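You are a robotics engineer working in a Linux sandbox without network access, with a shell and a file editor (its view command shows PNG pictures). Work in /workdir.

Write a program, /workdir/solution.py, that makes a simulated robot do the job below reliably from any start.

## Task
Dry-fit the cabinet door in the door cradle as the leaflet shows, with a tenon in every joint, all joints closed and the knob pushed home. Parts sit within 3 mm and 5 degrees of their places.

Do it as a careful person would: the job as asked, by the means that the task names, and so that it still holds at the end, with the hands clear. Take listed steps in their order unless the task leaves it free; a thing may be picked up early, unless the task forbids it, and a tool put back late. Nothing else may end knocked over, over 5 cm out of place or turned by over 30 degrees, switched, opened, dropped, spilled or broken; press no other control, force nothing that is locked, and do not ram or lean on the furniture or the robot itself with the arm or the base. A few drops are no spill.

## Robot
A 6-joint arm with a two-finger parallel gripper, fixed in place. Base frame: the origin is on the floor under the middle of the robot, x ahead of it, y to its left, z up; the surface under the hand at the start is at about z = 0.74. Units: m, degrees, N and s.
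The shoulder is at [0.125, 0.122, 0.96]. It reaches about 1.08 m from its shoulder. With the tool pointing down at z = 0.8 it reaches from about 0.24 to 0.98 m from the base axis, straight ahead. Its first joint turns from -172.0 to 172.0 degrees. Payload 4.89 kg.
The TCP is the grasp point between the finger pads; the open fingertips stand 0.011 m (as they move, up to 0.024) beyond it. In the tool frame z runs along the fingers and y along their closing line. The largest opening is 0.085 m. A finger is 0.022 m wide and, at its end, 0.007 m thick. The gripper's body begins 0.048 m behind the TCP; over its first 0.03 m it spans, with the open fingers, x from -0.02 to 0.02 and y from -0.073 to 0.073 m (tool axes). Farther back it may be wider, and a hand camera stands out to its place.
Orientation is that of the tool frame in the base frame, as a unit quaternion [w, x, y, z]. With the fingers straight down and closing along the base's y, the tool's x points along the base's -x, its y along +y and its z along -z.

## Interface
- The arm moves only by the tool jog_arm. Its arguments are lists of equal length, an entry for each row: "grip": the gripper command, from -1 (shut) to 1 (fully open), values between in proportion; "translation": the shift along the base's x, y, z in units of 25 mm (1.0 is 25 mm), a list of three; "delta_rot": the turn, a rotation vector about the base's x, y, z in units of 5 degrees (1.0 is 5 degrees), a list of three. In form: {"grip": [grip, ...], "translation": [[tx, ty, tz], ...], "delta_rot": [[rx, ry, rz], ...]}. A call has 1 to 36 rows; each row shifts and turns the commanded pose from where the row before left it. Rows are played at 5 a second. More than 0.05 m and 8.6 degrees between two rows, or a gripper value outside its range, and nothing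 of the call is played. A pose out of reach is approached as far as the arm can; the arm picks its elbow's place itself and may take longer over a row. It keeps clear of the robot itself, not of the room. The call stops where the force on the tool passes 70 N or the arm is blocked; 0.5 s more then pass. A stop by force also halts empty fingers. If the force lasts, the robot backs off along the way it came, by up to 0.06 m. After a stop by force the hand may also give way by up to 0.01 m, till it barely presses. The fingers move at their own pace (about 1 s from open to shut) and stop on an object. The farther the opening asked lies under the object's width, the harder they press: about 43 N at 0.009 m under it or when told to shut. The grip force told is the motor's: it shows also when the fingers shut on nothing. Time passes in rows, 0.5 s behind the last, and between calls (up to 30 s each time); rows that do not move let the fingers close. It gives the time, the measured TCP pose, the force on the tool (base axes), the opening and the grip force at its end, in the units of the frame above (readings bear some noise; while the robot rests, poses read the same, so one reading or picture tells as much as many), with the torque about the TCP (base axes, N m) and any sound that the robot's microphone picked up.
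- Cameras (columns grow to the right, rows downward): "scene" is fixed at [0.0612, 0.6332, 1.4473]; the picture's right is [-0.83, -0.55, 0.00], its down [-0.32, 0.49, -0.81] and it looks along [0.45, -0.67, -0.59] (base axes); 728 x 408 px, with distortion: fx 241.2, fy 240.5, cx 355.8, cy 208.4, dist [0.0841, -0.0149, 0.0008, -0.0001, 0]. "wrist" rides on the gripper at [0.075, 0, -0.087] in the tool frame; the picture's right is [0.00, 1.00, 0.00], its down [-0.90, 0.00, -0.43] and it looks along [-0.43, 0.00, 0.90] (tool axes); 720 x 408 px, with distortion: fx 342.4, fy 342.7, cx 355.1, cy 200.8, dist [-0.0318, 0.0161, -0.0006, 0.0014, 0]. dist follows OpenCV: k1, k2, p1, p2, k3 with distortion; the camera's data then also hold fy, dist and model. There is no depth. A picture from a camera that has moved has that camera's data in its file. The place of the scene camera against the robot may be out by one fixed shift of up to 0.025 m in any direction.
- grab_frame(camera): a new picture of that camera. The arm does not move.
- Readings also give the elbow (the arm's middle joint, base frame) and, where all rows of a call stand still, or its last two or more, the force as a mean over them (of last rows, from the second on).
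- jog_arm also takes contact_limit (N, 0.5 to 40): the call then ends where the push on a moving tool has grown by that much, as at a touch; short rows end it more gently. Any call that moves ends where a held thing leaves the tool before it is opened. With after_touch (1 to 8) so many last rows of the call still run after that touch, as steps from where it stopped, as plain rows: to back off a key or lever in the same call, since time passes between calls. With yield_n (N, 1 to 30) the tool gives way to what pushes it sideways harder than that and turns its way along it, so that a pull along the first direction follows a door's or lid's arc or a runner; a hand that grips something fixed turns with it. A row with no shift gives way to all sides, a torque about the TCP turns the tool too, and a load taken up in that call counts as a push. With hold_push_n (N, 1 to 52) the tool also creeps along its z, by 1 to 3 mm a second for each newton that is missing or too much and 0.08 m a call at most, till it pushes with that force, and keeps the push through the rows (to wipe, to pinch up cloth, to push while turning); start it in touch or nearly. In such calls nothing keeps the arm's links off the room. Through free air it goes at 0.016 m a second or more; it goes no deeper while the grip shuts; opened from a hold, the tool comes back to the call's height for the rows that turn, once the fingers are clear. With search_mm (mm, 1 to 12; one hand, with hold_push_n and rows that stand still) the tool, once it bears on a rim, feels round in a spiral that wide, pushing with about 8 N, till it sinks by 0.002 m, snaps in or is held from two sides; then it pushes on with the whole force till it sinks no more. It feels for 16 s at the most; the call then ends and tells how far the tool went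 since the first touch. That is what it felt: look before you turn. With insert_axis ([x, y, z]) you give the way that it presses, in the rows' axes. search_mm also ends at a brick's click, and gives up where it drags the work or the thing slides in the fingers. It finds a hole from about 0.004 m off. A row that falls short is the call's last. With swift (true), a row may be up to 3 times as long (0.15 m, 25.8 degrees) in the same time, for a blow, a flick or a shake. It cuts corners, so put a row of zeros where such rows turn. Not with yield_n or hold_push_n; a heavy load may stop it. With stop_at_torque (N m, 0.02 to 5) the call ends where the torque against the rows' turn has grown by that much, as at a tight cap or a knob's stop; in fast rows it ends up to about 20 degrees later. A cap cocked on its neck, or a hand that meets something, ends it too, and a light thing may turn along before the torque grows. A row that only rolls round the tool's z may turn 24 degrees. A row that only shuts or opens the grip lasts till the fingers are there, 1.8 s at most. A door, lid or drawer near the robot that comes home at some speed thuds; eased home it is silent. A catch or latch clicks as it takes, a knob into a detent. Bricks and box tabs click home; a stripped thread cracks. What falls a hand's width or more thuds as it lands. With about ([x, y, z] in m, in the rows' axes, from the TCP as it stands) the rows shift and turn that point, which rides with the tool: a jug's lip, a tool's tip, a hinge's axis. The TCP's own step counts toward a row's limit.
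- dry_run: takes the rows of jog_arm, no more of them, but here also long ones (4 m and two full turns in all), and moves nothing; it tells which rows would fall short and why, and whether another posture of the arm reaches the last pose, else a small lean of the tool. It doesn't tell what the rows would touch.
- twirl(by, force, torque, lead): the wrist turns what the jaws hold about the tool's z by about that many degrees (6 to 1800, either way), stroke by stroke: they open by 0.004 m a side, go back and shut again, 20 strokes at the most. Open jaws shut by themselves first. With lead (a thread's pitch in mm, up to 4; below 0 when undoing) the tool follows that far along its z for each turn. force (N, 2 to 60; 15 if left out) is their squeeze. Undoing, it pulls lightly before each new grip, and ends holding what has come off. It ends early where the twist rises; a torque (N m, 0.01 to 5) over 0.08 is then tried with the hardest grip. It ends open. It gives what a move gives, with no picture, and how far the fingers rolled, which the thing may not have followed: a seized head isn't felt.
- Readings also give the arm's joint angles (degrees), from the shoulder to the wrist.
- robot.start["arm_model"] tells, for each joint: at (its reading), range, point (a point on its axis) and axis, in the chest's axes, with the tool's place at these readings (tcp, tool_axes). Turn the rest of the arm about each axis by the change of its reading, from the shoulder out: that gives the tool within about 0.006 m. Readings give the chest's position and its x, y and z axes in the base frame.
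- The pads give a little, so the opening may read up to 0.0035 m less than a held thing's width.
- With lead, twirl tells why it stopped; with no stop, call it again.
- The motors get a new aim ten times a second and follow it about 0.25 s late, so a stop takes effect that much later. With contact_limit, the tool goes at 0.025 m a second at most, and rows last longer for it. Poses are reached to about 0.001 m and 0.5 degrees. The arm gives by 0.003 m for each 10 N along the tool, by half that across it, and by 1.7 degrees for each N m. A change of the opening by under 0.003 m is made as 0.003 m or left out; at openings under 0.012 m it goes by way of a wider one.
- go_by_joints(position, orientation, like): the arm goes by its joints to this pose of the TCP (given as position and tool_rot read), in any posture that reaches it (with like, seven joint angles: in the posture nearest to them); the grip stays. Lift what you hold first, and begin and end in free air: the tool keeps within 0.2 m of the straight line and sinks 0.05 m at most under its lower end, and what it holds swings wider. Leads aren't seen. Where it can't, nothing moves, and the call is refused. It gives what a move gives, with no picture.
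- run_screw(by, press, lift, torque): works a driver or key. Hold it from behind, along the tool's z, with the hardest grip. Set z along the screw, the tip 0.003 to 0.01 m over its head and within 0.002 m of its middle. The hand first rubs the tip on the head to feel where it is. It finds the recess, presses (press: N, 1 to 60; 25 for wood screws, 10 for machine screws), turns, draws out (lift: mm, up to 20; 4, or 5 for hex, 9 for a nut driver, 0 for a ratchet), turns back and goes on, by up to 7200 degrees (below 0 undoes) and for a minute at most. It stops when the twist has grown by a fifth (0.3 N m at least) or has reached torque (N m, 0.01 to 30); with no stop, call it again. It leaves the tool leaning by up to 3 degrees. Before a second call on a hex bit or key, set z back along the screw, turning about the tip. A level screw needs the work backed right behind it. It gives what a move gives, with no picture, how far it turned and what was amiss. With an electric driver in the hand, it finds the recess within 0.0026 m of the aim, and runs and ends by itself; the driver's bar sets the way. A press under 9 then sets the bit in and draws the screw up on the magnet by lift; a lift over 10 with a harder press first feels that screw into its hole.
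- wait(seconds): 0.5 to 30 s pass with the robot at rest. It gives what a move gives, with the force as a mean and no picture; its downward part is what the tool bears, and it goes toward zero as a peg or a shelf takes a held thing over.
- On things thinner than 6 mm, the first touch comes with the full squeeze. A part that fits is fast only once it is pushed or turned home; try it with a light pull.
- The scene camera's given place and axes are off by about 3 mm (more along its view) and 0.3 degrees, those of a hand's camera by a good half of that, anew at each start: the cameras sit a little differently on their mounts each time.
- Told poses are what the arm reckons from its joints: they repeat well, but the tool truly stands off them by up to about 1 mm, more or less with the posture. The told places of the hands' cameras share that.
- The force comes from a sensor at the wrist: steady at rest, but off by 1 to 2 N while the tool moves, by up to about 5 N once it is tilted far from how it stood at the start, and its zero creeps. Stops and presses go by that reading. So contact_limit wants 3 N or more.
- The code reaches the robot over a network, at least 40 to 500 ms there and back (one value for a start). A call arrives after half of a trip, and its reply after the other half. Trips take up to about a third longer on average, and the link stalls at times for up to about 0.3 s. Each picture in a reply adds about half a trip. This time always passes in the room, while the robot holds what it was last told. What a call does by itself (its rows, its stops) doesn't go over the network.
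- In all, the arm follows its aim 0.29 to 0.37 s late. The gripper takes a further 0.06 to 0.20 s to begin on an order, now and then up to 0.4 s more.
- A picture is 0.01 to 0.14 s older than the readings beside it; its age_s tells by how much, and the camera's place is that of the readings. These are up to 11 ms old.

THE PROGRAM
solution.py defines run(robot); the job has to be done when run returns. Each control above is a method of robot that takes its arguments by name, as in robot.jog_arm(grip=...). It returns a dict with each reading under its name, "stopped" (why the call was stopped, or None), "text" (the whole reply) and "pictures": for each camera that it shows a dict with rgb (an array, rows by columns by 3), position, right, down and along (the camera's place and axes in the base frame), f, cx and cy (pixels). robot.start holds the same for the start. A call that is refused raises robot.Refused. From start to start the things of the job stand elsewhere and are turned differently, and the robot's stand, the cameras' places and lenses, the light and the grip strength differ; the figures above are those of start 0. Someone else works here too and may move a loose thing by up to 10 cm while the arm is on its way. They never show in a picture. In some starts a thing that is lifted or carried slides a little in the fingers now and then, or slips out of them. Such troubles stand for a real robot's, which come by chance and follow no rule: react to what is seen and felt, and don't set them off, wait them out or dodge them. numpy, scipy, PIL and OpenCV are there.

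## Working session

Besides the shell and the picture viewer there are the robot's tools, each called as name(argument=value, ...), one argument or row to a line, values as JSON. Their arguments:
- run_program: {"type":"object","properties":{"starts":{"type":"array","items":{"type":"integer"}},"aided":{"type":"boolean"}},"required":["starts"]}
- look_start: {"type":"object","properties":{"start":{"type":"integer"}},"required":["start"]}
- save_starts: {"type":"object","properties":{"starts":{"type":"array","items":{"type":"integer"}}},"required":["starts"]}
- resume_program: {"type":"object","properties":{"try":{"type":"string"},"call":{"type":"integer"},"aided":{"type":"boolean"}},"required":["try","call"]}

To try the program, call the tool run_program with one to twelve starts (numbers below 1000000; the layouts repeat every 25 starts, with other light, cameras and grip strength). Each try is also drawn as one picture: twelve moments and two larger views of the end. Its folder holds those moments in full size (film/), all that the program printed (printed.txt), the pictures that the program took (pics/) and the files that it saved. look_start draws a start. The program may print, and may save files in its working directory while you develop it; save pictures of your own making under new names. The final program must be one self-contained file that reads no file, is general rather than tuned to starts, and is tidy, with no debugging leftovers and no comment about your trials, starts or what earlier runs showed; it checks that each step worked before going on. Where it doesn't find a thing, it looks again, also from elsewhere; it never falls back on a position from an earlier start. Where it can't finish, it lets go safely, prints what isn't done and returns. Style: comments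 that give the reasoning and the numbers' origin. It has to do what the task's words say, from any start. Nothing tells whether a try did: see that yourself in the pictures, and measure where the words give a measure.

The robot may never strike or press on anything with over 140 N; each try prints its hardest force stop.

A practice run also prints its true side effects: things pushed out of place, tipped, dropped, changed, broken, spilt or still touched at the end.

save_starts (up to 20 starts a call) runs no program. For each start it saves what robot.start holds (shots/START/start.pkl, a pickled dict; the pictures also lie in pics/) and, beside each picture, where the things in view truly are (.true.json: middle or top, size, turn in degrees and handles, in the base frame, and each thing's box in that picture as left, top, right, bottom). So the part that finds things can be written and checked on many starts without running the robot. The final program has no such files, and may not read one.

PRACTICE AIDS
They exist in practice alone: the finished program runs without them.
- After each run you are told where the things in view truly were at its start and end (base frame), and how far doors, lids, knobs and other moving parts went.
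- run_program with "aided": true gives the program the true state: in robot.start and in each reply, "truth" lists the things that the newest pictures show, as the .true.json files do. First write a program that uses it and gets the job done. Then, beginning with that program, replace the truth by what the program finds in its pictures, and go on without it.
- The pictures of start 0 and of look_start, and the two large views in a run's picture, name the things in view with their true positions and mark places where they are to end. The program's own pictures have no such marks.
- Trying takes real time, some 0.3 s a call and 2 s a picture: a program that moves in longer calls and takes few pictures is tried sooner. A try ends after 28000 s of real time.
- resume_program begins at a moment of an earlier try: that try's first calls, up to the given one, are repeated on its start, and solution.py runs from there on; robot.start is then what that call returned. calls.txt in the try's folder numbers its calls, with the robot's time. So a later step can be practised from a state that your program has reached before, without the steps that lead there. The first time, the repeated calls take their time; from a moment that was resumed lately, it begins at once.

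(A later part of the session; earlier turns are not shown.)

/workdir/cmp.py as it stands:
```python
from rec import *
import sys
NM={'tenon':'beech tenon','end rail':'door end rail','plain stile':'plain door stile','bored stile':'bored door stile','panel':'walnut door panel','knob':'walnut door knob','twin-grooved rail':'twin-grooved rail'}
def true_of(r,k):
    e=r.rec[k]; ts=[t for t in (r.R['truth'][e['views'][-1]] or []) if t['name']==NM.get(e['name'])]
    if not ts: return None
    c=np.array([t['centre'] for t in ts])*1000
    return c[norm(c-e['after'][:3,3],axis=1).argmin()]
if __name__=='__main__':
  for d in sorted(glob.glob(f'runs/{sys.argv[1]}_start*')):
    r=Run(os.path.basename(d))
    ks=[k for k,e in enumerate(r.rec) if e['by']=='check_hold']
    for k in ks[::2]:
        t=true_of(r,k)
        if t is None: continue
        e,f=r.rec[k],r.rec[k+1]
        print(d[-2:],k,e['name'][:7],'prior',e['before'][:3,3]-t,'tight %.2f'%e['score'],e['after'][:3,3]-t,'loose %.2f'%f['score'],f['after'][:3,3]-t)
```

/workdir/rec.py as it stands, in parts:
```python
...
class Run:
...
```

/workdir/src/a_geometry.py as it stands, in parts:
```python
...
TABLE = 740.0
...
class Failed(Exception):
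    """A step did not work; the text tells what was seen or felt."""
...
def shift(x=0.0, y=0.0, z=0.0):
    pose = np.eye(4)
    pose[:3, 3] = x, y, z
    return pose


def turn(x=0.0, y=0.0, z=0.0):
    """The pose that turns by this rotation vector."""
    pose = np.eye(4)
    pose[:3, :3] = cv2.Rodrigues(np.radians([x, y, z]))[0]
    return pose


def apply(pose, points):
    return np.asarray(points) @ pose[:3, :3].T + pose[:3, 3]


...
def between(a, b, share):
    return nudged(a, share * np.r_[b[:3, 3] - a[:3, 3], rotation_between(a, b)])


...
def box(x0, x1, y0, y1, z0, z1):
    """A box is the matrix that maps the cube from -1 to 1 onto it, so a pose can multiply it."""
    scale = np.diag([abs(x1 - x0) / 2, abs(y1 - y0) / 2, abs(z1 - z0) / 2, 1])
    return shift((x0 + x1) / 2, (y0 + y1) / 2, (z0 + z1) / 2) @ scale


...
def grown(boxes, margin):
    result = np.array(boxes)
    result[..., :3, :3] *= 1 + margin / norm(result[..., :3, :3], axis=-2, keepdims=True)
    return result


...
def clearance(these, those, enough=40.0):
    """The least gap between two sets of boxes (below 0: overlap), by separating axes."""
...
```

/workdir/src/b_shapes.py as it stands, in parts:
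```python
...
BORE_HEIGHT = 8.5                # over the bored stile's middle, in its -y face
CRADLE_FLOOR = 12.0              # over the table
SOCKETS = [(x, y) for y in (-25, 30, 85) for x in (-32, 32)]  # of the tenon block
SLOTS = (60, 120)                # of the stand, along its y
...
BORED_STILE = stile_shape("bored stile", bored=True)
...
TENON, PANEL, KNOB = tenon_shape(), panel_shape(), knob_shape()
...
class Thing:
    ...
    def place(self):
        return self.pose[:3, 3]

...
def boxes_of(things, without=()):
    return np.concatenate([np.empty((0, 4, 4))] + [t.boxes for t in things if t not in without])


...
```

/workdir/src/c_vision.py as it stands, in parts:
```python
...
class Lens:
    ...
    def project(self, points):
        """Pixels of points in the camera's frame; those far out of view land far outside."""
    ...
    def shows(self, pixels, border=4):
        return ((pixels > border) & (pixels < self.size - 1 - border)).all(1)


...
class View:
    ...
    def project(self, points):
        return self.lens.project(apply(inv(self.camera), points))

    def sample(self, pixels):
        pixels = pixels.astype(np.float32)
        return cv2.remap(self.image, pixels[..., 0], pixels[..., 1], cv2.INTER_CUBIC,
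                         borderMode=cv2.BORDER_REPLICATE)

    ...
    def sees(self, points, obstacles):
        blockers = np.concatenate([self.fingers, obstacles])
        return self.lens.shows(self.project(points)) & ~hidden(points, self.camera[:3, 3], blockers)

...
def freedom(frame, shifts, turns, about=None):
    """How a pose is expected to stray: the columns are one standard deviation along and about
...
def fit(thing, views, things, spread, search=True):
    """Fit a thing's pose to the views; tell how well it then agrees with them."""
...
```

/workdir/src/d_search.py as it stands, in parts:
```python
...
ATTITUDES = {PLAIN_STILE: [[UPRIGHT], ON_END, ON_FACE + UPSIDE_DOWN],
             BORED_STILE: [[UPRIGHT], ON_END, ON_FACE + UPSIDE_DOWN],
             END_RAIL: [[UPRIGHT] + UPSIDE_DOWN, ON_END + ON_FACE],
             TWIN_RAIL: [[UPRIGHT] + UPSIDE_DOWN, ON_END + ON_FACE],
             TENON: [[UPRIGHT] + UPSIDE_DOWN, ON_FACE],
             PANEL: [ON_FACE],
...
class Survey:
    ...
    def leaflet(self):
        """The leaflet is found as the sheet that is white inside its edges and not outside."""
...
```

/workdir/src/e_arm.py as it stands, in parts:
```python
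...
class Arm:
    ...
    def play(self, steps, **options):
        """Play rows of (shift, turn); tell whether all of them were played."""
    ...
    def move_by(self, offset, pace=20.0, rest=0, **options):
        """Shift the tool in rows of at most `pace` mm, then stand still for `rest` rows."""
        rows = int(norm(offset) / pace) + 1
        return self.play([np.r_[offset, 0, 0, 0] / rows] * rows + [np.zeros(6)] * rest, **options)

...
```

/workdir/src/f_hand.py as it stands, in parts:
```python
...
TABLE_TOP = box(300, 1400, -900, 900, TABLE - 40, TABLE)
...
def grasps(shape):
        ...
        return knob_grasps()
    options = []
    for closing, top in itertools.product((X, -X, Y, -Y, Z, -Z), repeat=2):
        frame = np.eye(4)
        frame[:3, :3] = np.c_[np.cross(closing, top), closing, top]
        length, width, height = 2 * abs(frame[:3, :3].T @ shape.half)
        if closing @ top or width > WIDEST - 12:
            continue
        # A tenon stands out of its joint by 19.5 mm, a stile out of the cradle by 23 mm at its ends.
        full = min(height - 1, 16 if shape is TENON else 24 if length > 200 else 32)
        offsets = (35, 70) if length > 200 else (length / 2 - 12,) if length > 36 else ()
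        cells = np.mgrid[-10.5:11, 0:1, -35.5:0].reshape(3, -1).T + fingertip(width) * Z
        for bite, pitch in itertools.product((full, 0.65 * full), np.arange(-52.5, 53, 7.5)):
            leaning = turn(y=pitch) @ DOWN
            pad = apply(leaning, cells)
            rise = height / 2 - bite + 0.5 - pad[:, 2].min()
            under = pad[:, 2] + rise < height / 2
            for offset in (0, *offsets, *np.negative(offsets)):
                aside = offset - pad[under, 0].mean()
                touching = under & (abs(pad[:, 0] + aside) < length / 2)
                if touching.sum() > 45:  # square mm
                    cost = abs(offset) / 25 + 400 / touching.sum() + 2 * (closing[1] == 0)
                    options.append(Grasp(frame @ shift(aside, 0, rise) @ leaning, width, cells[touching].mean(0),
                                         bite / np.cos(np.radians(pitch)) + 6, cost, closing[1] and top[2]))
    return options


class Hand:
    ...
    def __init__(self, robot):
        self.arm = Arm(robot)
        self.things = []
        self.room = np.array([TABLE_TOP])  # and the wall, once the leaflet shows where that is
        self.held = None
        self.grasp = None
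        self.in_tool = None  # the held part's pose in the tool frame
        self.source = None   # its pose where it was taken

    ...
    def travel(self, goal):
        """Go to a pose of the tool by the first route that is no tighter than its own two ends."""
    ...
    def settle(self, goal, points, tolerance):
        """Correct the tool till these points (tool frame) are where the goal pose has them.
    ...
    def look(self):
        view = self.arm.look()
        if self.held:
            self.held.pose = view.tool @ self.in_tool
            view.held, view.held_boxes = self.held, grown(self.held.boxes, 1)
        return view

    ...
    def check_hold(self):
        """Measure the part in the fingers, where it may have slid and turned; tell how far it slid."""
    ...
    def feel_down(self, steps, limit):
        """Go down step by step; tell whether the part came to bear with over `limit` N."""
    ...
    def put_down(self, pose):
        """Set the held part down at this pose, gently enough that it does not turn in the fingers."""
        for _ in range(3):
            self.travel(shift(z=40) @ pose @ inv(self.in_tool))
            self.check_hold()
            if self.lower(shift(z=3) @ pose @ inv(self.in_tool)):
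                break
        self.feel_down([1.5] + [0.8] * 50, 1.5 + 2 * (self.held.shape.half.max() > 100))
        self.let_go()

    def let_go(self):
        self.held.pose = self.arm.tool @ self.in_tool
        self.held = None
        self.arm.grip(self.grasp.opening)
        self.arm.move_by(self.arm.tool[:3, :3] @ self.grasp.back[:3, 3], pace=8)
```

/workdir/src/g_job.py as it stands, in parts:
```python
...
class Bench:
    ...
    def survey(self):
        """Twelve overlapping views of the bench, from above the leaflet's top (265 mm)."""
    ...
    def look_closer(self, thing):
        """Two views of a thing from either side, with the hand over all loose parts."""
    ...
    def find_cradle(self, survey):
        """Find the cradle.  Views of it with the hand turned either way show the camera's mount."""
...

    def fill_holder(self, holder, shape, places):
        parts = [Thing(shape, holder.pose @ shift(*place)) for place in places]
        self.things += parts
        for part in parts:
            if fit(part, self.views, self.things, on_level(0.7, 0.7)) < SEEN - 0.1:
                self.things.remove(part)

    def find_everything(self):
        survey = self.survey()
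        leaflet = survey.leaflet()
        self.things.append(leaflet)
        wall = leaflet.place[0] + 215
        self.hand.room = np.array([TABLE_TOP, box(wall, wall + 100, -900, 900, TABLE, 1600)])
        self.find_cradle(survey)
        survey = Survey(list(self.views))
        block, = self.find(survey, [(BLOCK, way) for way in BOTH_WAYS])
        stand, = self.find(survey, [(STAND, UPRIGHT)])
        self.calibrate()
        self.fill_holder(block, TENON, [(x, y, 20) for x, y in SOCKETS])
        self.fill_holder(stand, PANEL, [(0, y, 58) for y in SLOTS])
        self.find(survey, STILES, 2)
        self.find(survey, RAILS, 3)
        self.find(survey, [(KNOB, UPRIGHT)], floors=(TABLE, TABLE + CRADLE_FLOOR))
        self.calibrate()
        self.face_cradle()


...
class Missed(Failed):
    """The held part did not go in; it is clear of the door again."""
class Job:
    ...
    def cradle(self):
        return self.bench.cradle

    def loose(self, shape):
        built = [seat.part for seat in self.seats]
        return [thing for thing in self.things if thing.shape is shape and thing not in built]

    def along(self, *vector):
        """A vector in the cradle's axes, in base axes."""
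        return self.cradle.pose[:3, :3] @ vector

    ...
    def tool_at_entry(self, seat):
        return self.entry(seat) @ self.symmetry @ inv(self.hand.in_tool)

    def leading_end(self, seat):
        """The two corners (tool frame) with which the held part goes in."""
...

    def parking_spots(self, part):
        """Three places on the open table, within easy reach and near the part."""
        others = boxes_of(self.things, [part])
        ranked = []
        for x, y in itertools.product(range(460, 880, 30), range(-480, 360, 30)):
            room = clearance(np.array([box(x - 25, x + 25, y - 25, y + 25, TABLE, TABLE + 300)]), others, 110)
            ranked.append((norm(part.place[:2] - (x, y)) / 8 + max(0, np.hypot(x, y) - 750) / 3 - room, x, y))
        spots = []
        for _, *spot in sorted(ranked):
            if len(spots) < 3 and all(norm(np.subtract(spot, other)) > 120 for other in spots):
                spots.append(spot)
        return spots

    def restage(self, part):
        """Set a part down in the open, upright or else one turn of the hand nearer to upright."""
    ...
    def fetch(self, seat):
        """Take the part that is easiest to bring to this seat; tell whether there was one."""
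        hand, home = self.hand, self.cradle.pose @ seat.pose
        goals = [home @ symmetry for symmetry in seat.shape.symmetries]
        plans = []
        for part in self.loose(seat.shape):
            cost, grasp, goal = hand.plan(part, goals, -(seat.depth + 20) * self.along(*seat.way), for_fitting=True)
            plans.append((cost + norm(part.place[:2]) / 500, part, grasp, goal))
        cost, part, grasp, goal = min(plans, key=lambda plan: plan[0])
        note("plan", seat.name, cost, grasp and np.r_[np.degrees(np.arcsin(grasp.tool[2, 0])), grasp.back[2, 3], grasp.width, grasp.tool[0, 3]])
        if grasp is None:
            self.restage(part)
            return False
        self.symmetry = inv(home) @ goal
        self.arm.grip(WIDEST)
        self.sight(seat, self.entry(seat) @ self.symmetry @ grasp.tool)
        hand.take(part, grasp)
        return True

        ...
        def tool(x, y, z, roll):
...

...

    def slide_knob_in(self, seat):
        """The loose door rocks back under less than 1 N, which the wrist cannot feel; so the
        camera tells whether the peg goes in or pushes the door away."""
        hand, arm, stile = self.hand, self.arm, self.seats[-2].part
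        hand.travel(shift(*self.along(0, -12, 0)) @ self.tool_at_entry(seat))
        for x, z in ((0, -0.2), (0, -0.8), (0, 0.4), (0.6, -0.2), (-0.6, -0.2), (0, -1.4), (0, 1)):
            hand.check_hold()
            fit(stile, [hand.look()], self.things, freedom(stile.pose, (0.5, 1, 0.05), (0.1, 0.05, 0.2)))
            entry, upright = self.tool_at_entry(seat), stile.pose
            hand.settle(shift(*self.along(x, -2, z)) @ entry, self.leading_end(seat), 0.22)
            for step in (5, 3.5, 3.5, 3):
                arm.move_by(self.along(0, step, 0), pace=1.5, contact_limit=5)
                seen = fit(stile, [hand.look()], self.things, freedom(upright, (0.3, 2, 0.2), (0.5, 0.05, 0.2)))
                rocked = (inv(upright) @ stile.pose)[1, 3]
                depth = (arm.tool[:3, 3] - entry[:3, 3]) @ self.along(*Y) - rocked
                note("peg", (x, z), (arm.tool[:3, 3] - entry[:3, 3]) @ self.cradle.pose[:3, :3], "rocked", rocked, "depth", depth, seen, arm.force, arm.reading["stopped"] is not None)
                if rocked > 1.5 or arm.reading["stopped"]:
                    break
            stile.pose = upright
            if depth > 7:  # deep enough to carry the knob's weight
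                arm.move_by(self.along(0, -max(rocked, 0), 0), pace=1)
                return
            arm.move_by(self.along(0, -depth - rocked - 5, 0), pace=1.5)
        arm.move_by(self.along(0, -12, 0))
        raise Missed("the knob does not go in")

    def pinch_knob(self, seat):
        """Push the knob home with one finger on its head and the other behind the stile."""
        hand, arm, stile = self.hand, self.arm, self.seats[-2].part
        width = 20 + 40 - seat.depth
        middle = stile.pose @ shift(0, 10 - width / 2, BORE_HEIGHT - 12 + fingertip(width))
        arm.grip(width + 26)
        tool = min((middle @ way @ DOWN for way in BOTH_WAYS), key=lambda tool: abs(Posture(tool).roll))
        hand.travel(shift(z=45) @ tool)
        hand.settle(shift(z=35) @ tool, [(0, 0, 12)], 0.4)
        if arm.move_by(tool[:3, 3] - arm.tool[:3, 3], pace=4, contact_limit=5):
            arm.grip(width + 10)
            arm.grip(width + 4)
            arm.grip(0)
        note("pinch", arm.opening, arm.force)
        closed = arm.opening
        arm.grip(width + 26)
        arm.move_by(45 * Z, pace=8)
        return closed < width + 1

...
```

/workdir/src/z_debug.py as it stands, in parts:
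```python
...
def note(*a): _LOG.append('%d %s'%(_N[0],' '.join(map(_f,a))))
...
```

View /workdir/pics/m1.png

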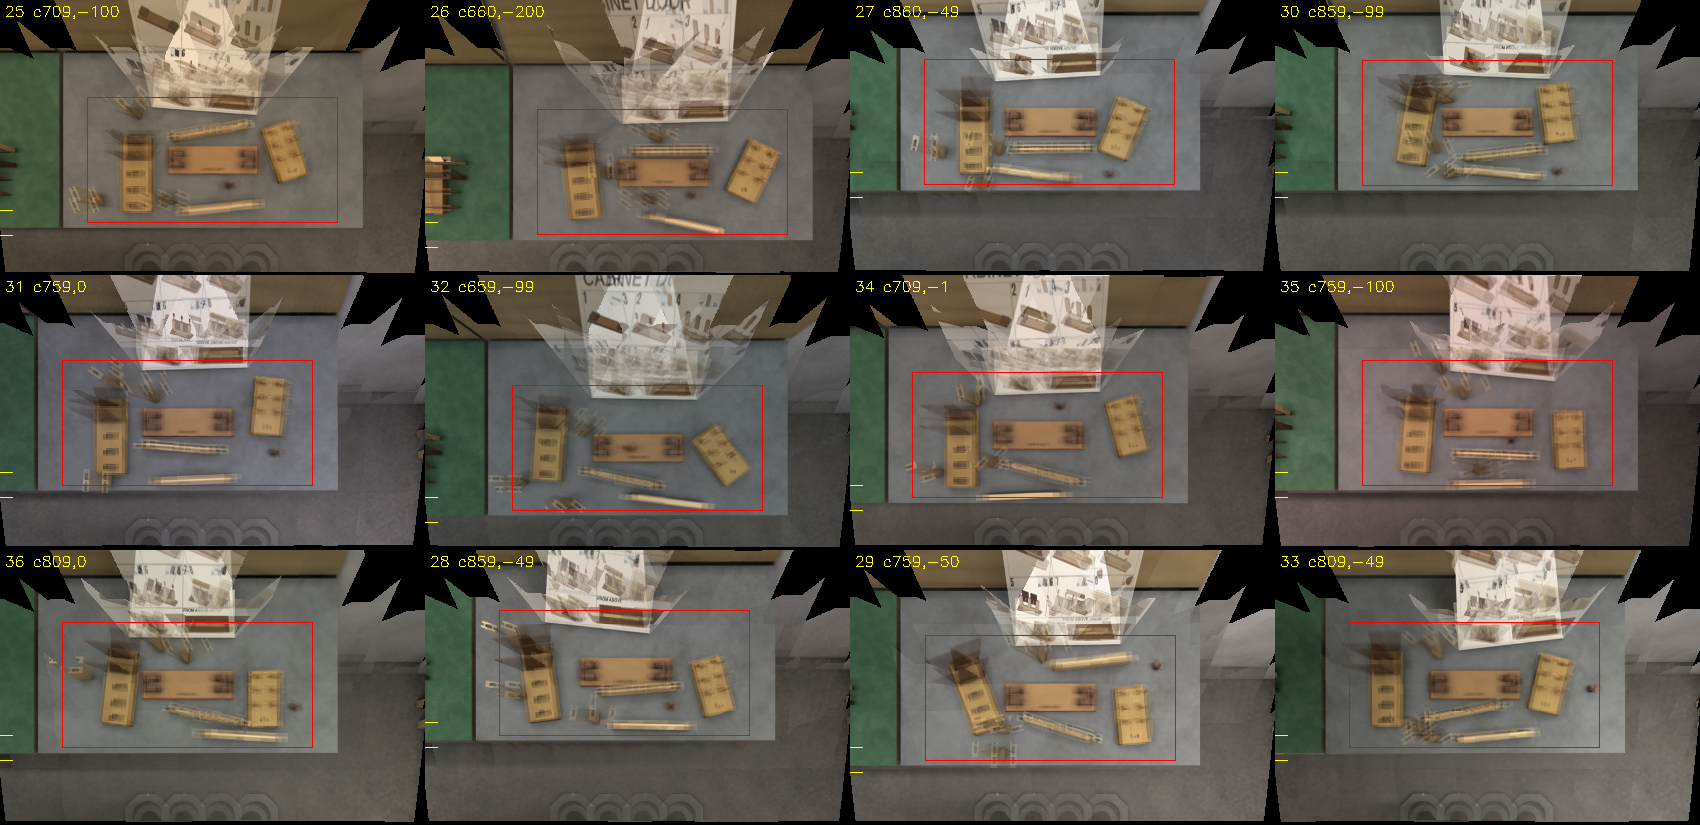

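View /workdir/pics/m2.png

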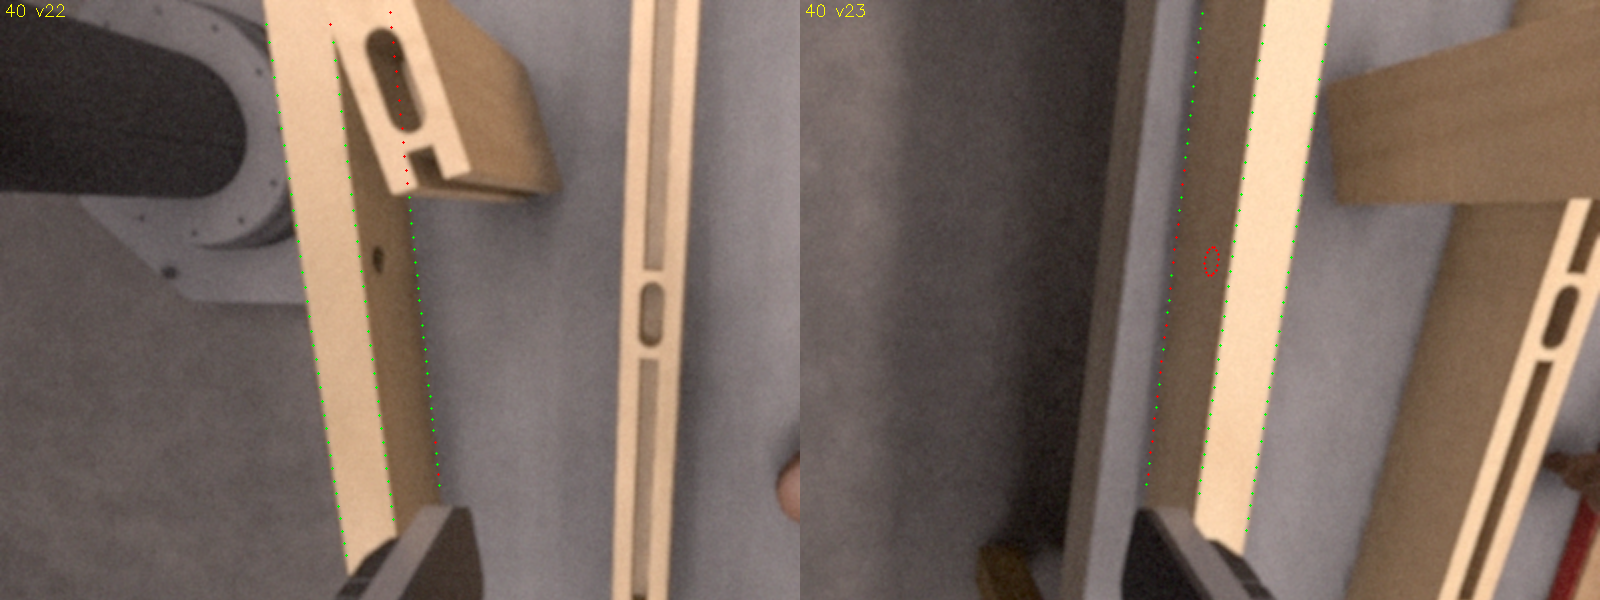

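```bash
cd /workdir && python3 - <<'E'
s=open('src/f_hand.py').read()
s=s.replace('''        # A tenon stands out of its joint by 19.5 mm, a stile out of the cradle by 23 mm at its ends.
        full = min(height - 1, 16 if shape is TENON else 24 if length > 200 else 32)''','''        # The whole pad is to bear where it can; a tenon stands out of its joint by only 19.5 mm.
        full = min(height - 1, 17 if shape is TENON else 36 if height < 50 else 45)''')
s=s.replace("itertools.product((full, 0.65 * full), np.arange(-52.5, 53, 7.5))","itertools.product((full, 0.7 * full, 0.45 * full), np.arange(-52.5, 53, 7.5))")
s=s.replace("cost = abs(offset) / 25 + 400 / touching.sum() + 2 * (closing[1] == 0)","cost = abs(offset) / 25 + 300 / touching.sum() + 2 * (1 - bite / full) + 2 * (closing[1] == 0)")
s=s.replace('''        self.feel_down([1.5] + [0.8] * 50, 1.5 + 2 * (self.held.shape.half.max() > 100))
        self.let_go()''','''        if not self.feel_down([1.5] + [0.8] * 20, 1.5 + 2 * (self.held.shape.half.max() > 100)):
            raise Failed(f"nothing was felt under the {self.held.shape.name}")
        self.let_go()''')
s=s.replace("# and the wall, once the leaflet shows where that is","# and the wall, once the cradle shows where that is")
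open('src/f_hand.py','w').write(s)

s=open('src/b_shapes.py').read()
s=s.replace('''SOCKETS =''','''BENCH = box(-600, 600, -270, 430, -40, 0)  # in the frame of the cradle, which is fixed to it
SOCKETS =''')
open('src/b_shapes.py','w').write(s)

s=open('src/g_job.py').read()
s=s.replace('''        leaflet = survey.leaflet()
        self.things.append(leaflet)
        wall = leaflet.place[0] + 215
        self.hand.room = np.array([TABLE_TOP, box(wall, wall + 100, -900, 900, TABLE, 1600)])
        self.find_cradle(survey)
''','''        self.things.append(survey.leaflet())
        self.find_cradle(survey)
        wall = self.cradle.place[0] + 440
        self.hand.room = np.array([TABLE_TOP, box(wall, wall + 100, -900, 900, TABLE, 1600)])
''')
s=s.replace('''        for x, y in itertools.product(range(460, 880, 30), range(-480, 360, 30)):
            room''','''        for x, y, _ in apply(self.cradle.pose @ BENCH, np.mgrid[-0.88:0.88:36j, -0.8:0.8:20j, 1:2].reshape(3, -1).T):
            room''')
s=s.replace("max(0, np.hypot(x, y) - 750) / 3","max(0, abs(np.hypot(x, y) - 640) - 140) / 3")
s=s.replace('''    def fill_holder(''','''    def face_bore(self, stile):
        """Turn the bored stile's model so that its bore is on the side where a dark spot shows."""
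        angles = np.radians(np.arange(0, 360, 30))
        rings = [np.c_[r * np.cos(angles), -10.3 + 0 * angles, BORE_HEIGHT + r * np.sin(angles)] for r in (2, 10)]
        views = self.look_closer(stile)
        darkness = []
        for pose in (stile.pose, stile.pose @ turn(z=180)):
            points, contrasts = apply(pose, np.vstack(rings)), []
            for view in views:
                if view.sees(points, boxes_of(self.things)).all():
                    middle, around = view.sample(view.project(points).reshape(2, -1, 2))[..., 0]
                    contrasts.append(1 - middle.mean() / np.median(around))
            # A bore is darker by a third and a blank face not at all; a hidden side lies between.
            darkness.append(max(contrasts, default=0.12))
        note("bore", np.array(darkness))
        if darkness[1] > darkness[0]:
            stile.pose = stile.pose @ turn(z=180)

    def fill_holder(''')
s=s.replace('''        goals = [home @ symmetry for symmetry in seat.shape.symmetries]
        plans = []
''','''        goals = [home @ symmetry for symmetry in seat.shape.symmetries]
        for part in self.loose(*ATTITUDES):
            if clearance(grown(home @ seat.shape.boxes, 6), part.boxes) < 0:
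                self.restage(part)
                return False
        if seat.shape is BORED_STILE:
            self.bench.face_bore(*self.loose(BORED_STILE))
        plans = []
''')
s=s.replace('''    def loose(self, shape):
        built = [seat.part for seat in self.seats]
        return [thing for thing in self.things if thing.shape is shape and thing not in built]''','''    def loose(self, *shapes):
        built = [seat.part for seat in self.seats]
        return [thing for thing in self.things if thing.shape in shapes and thing not in built]''')
a=s.index('    def slide_knob_in'); b=s.index('    def pinch_knob')
s=s[:a]+'''    def slide_knob_in(self, seat):
        """The loose door rocks back under less than 1 N, which the wrist cannot feel; so the
        camera tells whether the peg goes in or pushes the door away.  Where it pushes, the peg
        feels round in a spiral, and the door's own weight slips the bore onto it."""
        hand, arm, stile = self.hand, self.arm, self.seats[-2].part

        def measure():
            fit(stile, [hand.look()], self.things, freedom(upright, (0.5, 2, 0.3), (0.5, 0.1, 0.2)))
            rocked = max(0, (inv(upright) @ stile.pose)[1, 3])
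            note("peg", radius, (arm.tool[:3, 3] - entry[:3, 3]) @ self.cradle.pose[:3, :3], "rocked", rocked, arm.force, arm.reading["stopped"] is not None)
            return (arm.tool[:3, 3] - entry[:3, 3]) @ self.along(*Y) - rocked, rocked

        for radius in (1.2, 1.7, 1.2, 2.2, 2.2):
            hand.travel(shift(*self.along(0, -12, 0)) @ self.tool_at_entry(seat))
            hand.check_hold()
            fit(stile, [hand.look()], self.things, freedom(stile.pose, (0.5, 1, 0.05), (0.1, 0.05, 0.2)))
            entry, upright = self.tool_at_entry(seat), stile.pose
            hand.settle(shift(*self.along(0, -2, 0)) @ entry, self.leading_end(seat), 0.25)
            for step in (5.5, 3, 3, 2.5):
                arm.move_by(self.along(0, step, 0), pace=1.5, contact_limit=5)
                depth, rocked = measure()
                if rocked > 1.5 and not arm.reading["stopped"]:
                    # Its turns are 0.5 mm apart, half the peg's play.  A peg that is in needs less.
                    r = np.sqrt(np.linspace(0, 1, int(20 * radius ** 2))) * (radius if depth < 2 else 0.8)
                    path = np.r_[r * np.exp(2j * np.pi * r / 0.5), 0]
                    arm.play([np.r_[self.along(d.real, 0, d.imag), 0, 0, 0] for d in np.diff(path)], contact_limit=10)
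                    depth, rocked = measure()
                if rocked > 3 or depth < 2 or arm.reading["stopped"]:
                    break
            stile.pose = upright
            if depth > 7:  # deep enough to carry the knob's weight
                arm.move_by(self.along(0, -rocked, 0), pace=1)
                return
            arm.move_by(self.along(0, -depth - rocked - 5, 0), pace=1.5)
        raise Missed("the knob does not go in")

'''+s[b:]
open('src/g_job.py','w').write(s)
E
python3 - <<'E'
from cmp import *
for st in (26,):
    r=Run(f'025_start{st}'); print([(s['call'],sum(x is not None for x in s['seats'])) for s in r.R['snaps']])
for st in (26,32,35):
    r=Run(f'025_start{st}')
    for k,e in enumerate(r.rec):
        if e['by']=='trial' and r.rec[k-1]['by']!='trial' and 'stile' in e['name']:
            n=k
            while r.rec[n+1]['by']=='trial' and r.rec[n+1]['call']==e['call'] if n+1<len(r.rec) else False: n+=1
            b=max(range(k,n+1),key=lambda i:r.rec[i]['score'])
            print(st,e['name'],e['score'],e['after'][:3,3],r.rec[b]['score'],ps(r.rec[b]['after']),[(t['centre'],t['tilt']) for t in r.R['truth'][e['views'][-1]] if t['name']==NM[e['name']]])
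E
```

```text
[(98, 0), (176, 1), (230, 2), (286, 3), (338, 4), (394, 5), (448, 6), (508, 7), (573, 8), (634, 9), (688, 10), (735, 11), (782, 12), (932, 13)]
26 plain stile 0.9028273552229327 [ 662.49 -200.11  827.47] 0.9087936058945878 (662.46 -200.00 827.37 yaw 90.14 tilt 0.75 9.66) [([0.662, -0.2, 0.827], 9)]
26 bored stile 0.6934298828319098 [ 659.39 -198.71  988.08] 0.9398437645537752 (659.23 -198.24 985.75 yaw -90.51 tilt 1.99 -0.09) [([0.659, -0.199, 0.986], 2)]
32 plain stile 0.4517781355426926 [ 661.98 -101.49  827.72] 0.8011926050062985 (660.39 -102.34 820.09 yaw 91.44 tilt -7.95 9.67) [([0.661, -0.101, 0.819], 13)]
35 plain stile 0.8664082150063864 [ 761.46 -101.07  829.1 ] 0.8773032799603163 (761.52 -100.74 829.51 yaw 89.63 tilt 0.58 9.64) [([0.762, -0.1, 0.829], 10)]
35 bored stile 0.5843742132363137 [ 759.34 -101.13  988.24] 0.7244982277065332 (759.36 -100.65 985.34 yaw -90.19 tilt 2.44 -0.36) [([0.76, -0.101, 0.985], 3)]
```

```bash
cd /workdir; ls; cat build.sh; wc -l src/*; cat src/a_geometry.py src/b_shapes.py
```

```text
P0.pkl
__pycache__
build.sh
cal.py
cmp.py
dev.py
g1.py
g2.py
g3.py
g4.py
geo.py
knob.py
lay.py
lib0.py
lib1.py
logs.py
main.py
mont.py
off.py
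pics
rec.py
runs
shots
solution.py
src
start0
summ.py
t1.py
t2.py
t3.py
t4.py
x.py
#!/bin/bash
cd /workdir
if [ "$1" = final ]; then cat src/[a-y]_*.py | grep -v '^ *note(' > solution.py; else cat src/[a-z]_*.py $1 > solution.py; fi
python3 -m py_compile solution.py
  122 src/a_geometry.py
  231 src/b_shapes.py
  272 src/c_vision.py
  110 src/d_search.py
  146 src/e_arm.py
  331 src/f_hand.py
  485 src/g_job.py
   58 src/z_debug.py
 1755 total
"""Dry-fit the cabinet door in its cradle, in the order of the leaflet.

The program keeps a model of every thing on the bench and fits the models' edges to the pictures
of the wrist camera.  Each part is looked at just before it is taken, again in the hand and again
where it was put.  Lengths are in mm and angles in degrees; a pose is a 4 x 4 matrix.
"""
import functools
import itertools

import cv2
import numpy as np
from numpy.linalg import inv, norm
from scipy import fft
from scipy.spatial.transform import Rotation

TABLE = 740.0
X, Y, Z = np.eye(3)
UPRIGHT = np.eye(4)


class Failed(Exception):
    """A step did not work; the text tells what was seen or felt."""


# ---------------------------------------------------------------------------------------------
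# Poses and boxes
# ---------------------------------------------------------------------------------------------

def shift(x=0.0, y=0.0, z=0.0):
    pose = np.eye(4)
    pose[:3, 3] = x, y, z
    return pose


def turn(x=0.0, y=0.0, z=0.0):
    """The pose that turns by this rotation vector."""
    pose = np.eye(4)
    pose[:3, :3] = cv2.Rodrigues(np.radians([x, y, z]))[0]
    return pose


def apply(pose, points):
    return np.asarray(points) @ pose[:3, :3].T + pose[:3, 3]


def rotation_between(a, b):
    """The rotation vector, in base axes, that turns pose a into pose b."""
    return Rotation.from_matrix(b[:3, :3] @ a[:3, :3].T).as_rotvec(degrees=True)


def nudged(pose, step):
    """The pose after a shift (step[:3]) and a turn about its origin (step[3:]), in base axes."""
    result = turn(*step[3:]) @ pose
    result[:3, 3] = pose[:3, 3] + step[:3]
    return result


def between(a, b, share):
    return nudged(a, share * np.r_[b[:3, 3] - a[:3, 3], rotation_between(a, b)])


def heading(pose):
    return np.degrees(np.arctan2(pose[1, 0], pose[0, 0]))


def unit(vectors):
    return vectors / np.maximum(norm(vectors, axis=-1, keepdims=True), 1e-9)


def box(x0, x1, y0, y1, z0, z1):
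    """A box is the matrix that maps the cube from -1 to 1 onto it, so a pose can multiply it."""
    scale = np.diag([abs(x1 - x0) / 2, abs(y1 - y0) / 2, abs(z1 - z0) / 2, 1])
    return shift((x0 + x1) / 2, (y0 + y1) / 2, (z0 + z1) / 2) @ scale


def rod(a, b, across, half_width, half_depth, overhang=0.0):
    """The box along the line from a to b whose width lies in the direction `across`."""
    along = unit(b - a)
    result = shift(*(a + b) / 2)
    result[:3, :3] = np.c_[along * (norm(b - a) / 2 + overhang), across * half_width,
                           np.cross(along, across) * half_depth]
    return result


def grown(boxes, margin):
    result = np.array(boxes)
    result[..., :3, :3] *= 1 + margin / norm(result[..., :3, :3], axis=-2, keepdims=True)
    return result


def corners(boxes):
    cube = np.array([(*signs, 1) for signs in itertools.product((-1, 1), repeat=3)])
    return (boxes @ cube.T)[..., :3, :].swapaxes(-1, -2).reshape(-1, 3)


def clearance(these, those, enough=40.0):
    """The least gap between two sets of boxes (below 0: overlap), by separating axes."""
    extent_a, extent_b = abs(these[:, :3, :3]).sum(2), abs(those[:, :3, :3]).sum(2)
    apart = abs(these[:, None, :3, 3] - those[:, :3, 3]) - extent_a[:, None] - extent_b
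    i, j = np.nonzero(apart.max(2) < enough)
    if len(i) == 0:
        return enough
    a, b = these[i, :3, :3], those[j, :3, :3]
    edges_a, edges_b = unit(a.swapaxes(1, 2)), unit(b.swapaxes(1, 2))
    crossed = np.cross(edges_a[:, :, None], edges_b[:, None]).reshape(-1, 9, 3)
    # Parallel edges span no axis; the small term puts a harmless one in its place.
    axes = unit(np.concatenate([edges_a, edges_b, crossed + 1e-6 * Z], axis=1))
    offset = (these[i, :3, 3] - those[j, :3, 3])[..., None]
    gaps = abs(axes @ offset)[..., 0] - abs(axes @ a).sum(2) - abs(axes @ b).sum(2)
    return min(enough, gaps.max(1).min())


def hidden(points, eye, boxes):
    """Which of the points lie behind (or in) one of the boxes, seen from the eye."""
    into = inv(boxes)
    start = (into[:, :3, :3] @ eye + into[:, :3, 3])[:, None]
    ray = (points - eye) @ into[:, :3, :3].swapaxes(1, 2) + 1e-12
    near, far = (-1 - start) / ray, (1 - start) / ray
    enter, leave = np.minimum(near, far).max(2), np.maximum(near, far).min(2)
    return ((enter < leave) & (enter < 1) & (leave > 0)).any(0)


# ---------------------------------------------------------------------------------------------
# The things' shapes, measured from close pictures.  A part's origin is its middle; as it stands
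# in the door, its x runs along the door, its y through the door and its z up.
# ---------------------------------------------------------------------------------------------

MORTISES = (-127.0, 0.0, 127.0)  # along a stile
MORTISE_DEPTH = 20.5
GROOVE_DEPTH = 8.0
BORE_HEIGHT = 8.5                # over the bored stile's middle, in its -y face
CRADLE_FLOOR = 12.0              # over the table
BENCH = box(-600, 600, -270, 430, -40, 0)  # in the frame of the cradle, which is fixed to it
SOCKETS = [(x, y) for y in (-25, 30, 85) for x in (-32, 32)]  # of the tenon block
SLOTS = (60, 120)                # of the stand, along its y
SHEET = turn(x=-27) @ shift(z=148.5) @ turn(x=90)  # the leaflet's face
NO_EDGES = np.empty((0, 12))


def line(a, b, faces, spacing):
    """Samples of a straight edge: point, direction and the normals of the faces that show it."""
    a, b = np.array(a, float), np.array(b, float)
    length = norm(b - a)
    count = max(2, round(length / spacing))
    margin = min(1.5, length / 4)  # the blur rounds the corners
    points = a + np.linspace(margin, length - margin, count)[:, None] * unit(b - a)
    return np.c_[points, np.tile(np.r_[unit(b - a), faces[0], faces[-1]], (count, 1))]


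def box_edges(solid, spacing):
    edges = []
    for along, i, j in ((0, 1, 2), (1, 2, 0), (2, 0, 1)):
        for s, t in itertools.product((-1, 1), repeat=2):
            faces = s * np.eye(3)[i], t * np.eye(3)[j]
            ends = [apply(solid, faces[0] + faces[1] + e * np.eye(3)[along]) for e in (-1, 1)]
            edges.append(line(*ends, faces, spacing))
    return np.vstack(edges)


def moved_edges(pose, edges):
    result = (edges.reshape(-1, 4, 3) @ pose[:3, :3].T).reshape(-1, 12)
    result[:, :3] += pose[:3, 3]
    return result


def ring_sides(ring):
    return zip(ring, np.roll(ring, -1, axis=0))


def rectangle(face, length, width, spacing):
    """The rim of a square-cornered hole round the origin of `face`, whose z is the normal."""
    ring = [(length * x / 2, width * y / 2, 0) for x, y in ((1, 1), (-1, 1), (-1, -1), (1, -1))]
    return moved_edges(face, np.vstack([line(a, b, [Z], spacing) for a, b in ring_sides(ring)]))


def oval(face, length, width):
    """The rim of a round-ended hole; a circle where length and width are the same."""
    radius, half = width / 2, (length - width) / 2
    edges = []
    for angle in np.radians(np.arange(11.25, 360, 22.5)):
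        c, s = np.cos(angle), np.sin(angle)
        edges.append([np.r_[np.sign(c) * half + radius * c, radius * s, 0, -s, c, 0, Z, Z]])
    if half > 0:
        edges += [line((-half, y, 0), (half, y, 0), [Z], 3) for y in (-radius, radius)]
    return moved_edges(face, np.vstack(edges))


def turned_solid(profile):
    """Surface points of a convex turned body, given as (radius, z)."""
    angles = np.radians(np.arange(0, 360, 7.5))
    return np.vstack([np.c_[r * np.cos(angles), r * np.sin(angles), z + 0 * angles] for r, z in profile])


class Shape:
    """Boxes (they hide things and are kept clear of), sharp edges and rounded convex bodies."""

    def __init__(self, name, boxes, edges, bodies=(), symmetries=()):
        self.name = name
        self.boxes = np.array(boxes)
        self.edges = np.vstack(edges)
        self.bodies = bodies
        self.symmetries = [np.eye(4), *symmetries]
        self.half = corners(self.boxes).max(0)


HALF_TURNS = [turn(z=180), turn(x=180), turn(y=180)]


def stile_shape(name, bored):
    solid = box(-150, 150, -10, 10, -22.5, 22.5)
    face = turn(x=180 * bored) @ shift(z=22.5)
    edges = [box_edges(solid, 5)]
    edges += [oval(face @ shift(x), 22.8, 8.8) for x in MORTISES]
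    edges += [rectangle(face @ shift(x), 97, 7, 5) for x in (-63.5, 63.5)]
    if bored:
        edges.append(oval(shift(0, -10, BORE_HEIGHT) @ turn(x=90), 10, 10))
    return Shape(name, [solid], edges, symmetries=[] if bored else HALF_TURNS[:1])


def rail_shape(name, grooves, symmetries):
    solid = box(-23, 23, -10, 10, -55, 55)
    edges = [box_edges(solid, 3.5)]
    for side in grooves:
        edges[0] = edges[0][(side * edges[0][:, 0] < 22.9) | (abs(edges[0][:, 1]) > 4.5)]
        rim, floor = side * 23, side * (23 - GROOVE_DEPTH)
        edges += [line((rim, y, -55), (rim, y, 55), [side * X], 6) for y in (-3.5, 3.5)]
        for end in (-1, 1):
            z = 55 * end
            edges += [line((rim, y, z), (floor, y, z), [end * Z], 2.5) for y in (-3.5, 3.5)]
            edges.append(line((floor, -3.5, z), (floor, 3.5, z), [end * Z], 2))
    edges += [oval(turn(x=flip) @ shift(z=55), 22.8, 8.8) for flip in (0, 180)]
    return Shape(name, [solid], edges, symmetries=symmetries)


def tenon_shape():
    """Its narrow sides are rounded in four facets; a chamfer, 1.25 mm by 1.8 mm, tapers each end."""
    angles = np.radians(np.linspace(-90, 90, 5))

    def ring(radius, z):
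        half = np.c_[7 + radius * np.cos(angles), radius * np.sin(angles), z + 0 * angles]
        return np.vstack([half, half * (-1, -1, 1)])

    rim, top = ring(4, 18.2), ring(2.75, 20)
    edges = np.vstack([line(a, b, [unit(np.cross(b - a, Z))], 2) for a, b in ring_sides(rim)]
                      + [line(a, b, [Z], 2.5) for a, b in ring_sides(top)])
    return Shape("tenon", [box(-11, 11, -4, 4, -20, 20)], [edges, moved_edges(turn(x=180), edges)],
                 [np.vstack([rim, top, -rim, -top])], HALF_TURNS)


def panel_shape():
    """Its two ends are chamfered like a tenon's."""
    end = rectangle(shift(z=62), 92.5, 3.5, 4)
    edges = [box_edges(box(-47.5, 47.5, -3, 3, -60.2, 60.2), 4), end, moved_edges(turn(x=180), end)]
    return Shape("panel", [box(-47.5, 47.5, -3, 3, -62, 62)], edges, symmetries=HALF_TURNS)


def knob_shape():
    """The knob stands on its peg: 14 mm of peg, then the collar, the neck and the head."""
    profiles = ([(3.9, -20), (4.55, -19.3), (4.55, -6)],
                [(8.7, -6.2), (8.7, -3.6), (6.4, -1)],
                [(6.4, -1), (6.4, 5)],
                [(6.4, 4), (11.4, 7.1), (13.8, 9.1), (13.8, 16.6), (7, 19.5), (0.1, 20)])
    boxes = [box(-5, 5, -5, 5, -20, -6), box(-9, 9, -9, 9, -6, 6), box(-14, 14, -14, 14, 6, 20)]
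    return Shape("knob", boxes, [NO_EDGES], [turned_solid(p) for p in profiles],
                 [turn(z=angle) for angle in range(30, 360, 30)])


def cradle_shape():
    """The origin is on the table; the side marked KNOB SIDE is -y."""
    plate, top = box(-180, 180, -55, 55, 0, CRADLE_FLOOR), 34
    boxes, edges = [plate], [box_edges(plate, 8)]
    outline = [(105, -34), (171.5, -34), (171.5, 34), (105, 34),
               (105, 11), (151, 11), (151, -11), (105, -11)]
    for end in (np.eye(4), turn(z=180)):
        boxes += [end @ box(*plan, CRADLE_FLOOR, top)
                  for plan in ((105, 171.5, -34, -11), (105, 171.5, 11, 34), (151, 171.5, -11, 11))]
        edges += [moved_edges(end, line((*a, top), (*b, top), [Z], 3.5)) for a, b in ring_sides(outline)]
    return Shape("cradle", boxes, edges)


def block_shape():
    solid = box(-60, 60, -110, 110, -12, 12)
    return Shape("tenon block", [solid], [box_edges(solid, 6), oval(shift(0, -80, 12), 11, 11)])


def stand_shape():
    solid = box(-60, 60, -145, 145, -12, 12)
    pockets = [rectangle(shift(0, y, 12), 48, 22, 6) for y in (0, -60, -120)]
    return Shape("stand", [solid], [box_edges(solid, 7), *pockets])


def leaflet_shape():
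    """An A3 card that leans back on a prop; the origin is the middle of its front lower edge."""
    boxes = [SHEET @ box(-215, 215, -148.5, 153, -8, 2), box(-210, 210, 75, 195, 0, 135)]
    return Shape("leaflet", boxes, [NO_EDGES])


PLAIN_STILE = stile_shape("plain stile", bored=False)
BORED_STILE = stile_shape("bored stile", bored=True)
END_RAIL = rail_shape("end rail", [1], [turn(x=180)])
TWIN_RAIL = rail_shape("twin-grooved rail", [-1, 1], HALF_TURNS)
TENON, PANEL, KNOB = tenon_shape(), panel_shape(), knob_shape()
CRADLE, BLOCK, STAND, LEAFLET = cradle_shape(), block_shape(), stand_shape(), leaflet_shape()


class Thing:
    def __init__(self, shape, pose):
        self.shape = shape
        self.pose = pose

    @property
    def place(self):
        return self.pose[:3, 3]

    @property
    def boxes(self):
        return self.pose @ self.shape.boxes


def boxes_of(things, without=()):
    return np.concatenate([np.empty((0, 4, 4))] + [t.boxes for t in things if t not in without])


# The wrist camera's nominal place in the tool frame, from the robot's description.
CAMERA = shift(75, 0, -87.2) @ turn(y=-25.5) @ turn(z=90)
DOWN = turn(y=180)  # the tool pointing down, its camera on the -x side


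def fingertip(opening):
    """How far the fingertips stand beyond the TCP: they swing on links of 57 mm, 11 to 24 mm."""
    return np.sqrt(57.0 ** 2 - (opening / 2 - 6) ** 2) - 33


def finger_boxes(opening):
    """Both fingers in the tool frame: pad, its back, and the inner and outer links."""
    y, tip = opening / 2, fingertip(opening)
    finger = np.array([
        box(-11, 11, y, y + 7.5, tip - 38, tip),
        box(-8, 8, y + 7, y + 14, tip - 38, tip - 9),
        box(-14, 14, y + 2, y + 32, tip - 57, tip - 37),
        rod(np.array([0, y + 7.5, tip - 44]), np.array([0, 13, -77]), X, 20, 6, 6),
        rod(np.array([0, y + 25.5, tip - 51]), np.array([0, 55 + y / 6, -64 - y / 2]), X, 11, 7, 7)])
    return np.concatenate([finger, turn(z=180) @ finger])


@functools.cache
def hand_boxes(opening):
    """The fingers, the palm with its links, the gripper's base, the camera and its bracket."""
    body = [box(-20, 20, -62, 62, -95, -62), box(-40, 40, -42, 42, -190, -72),
            CAMERA @ box(-24, 24, -24, 24, -30, 4), box(30, 85, -10, 10, -135, -100)]
    return np.concatenate([finger_boxes(opening), body])
```

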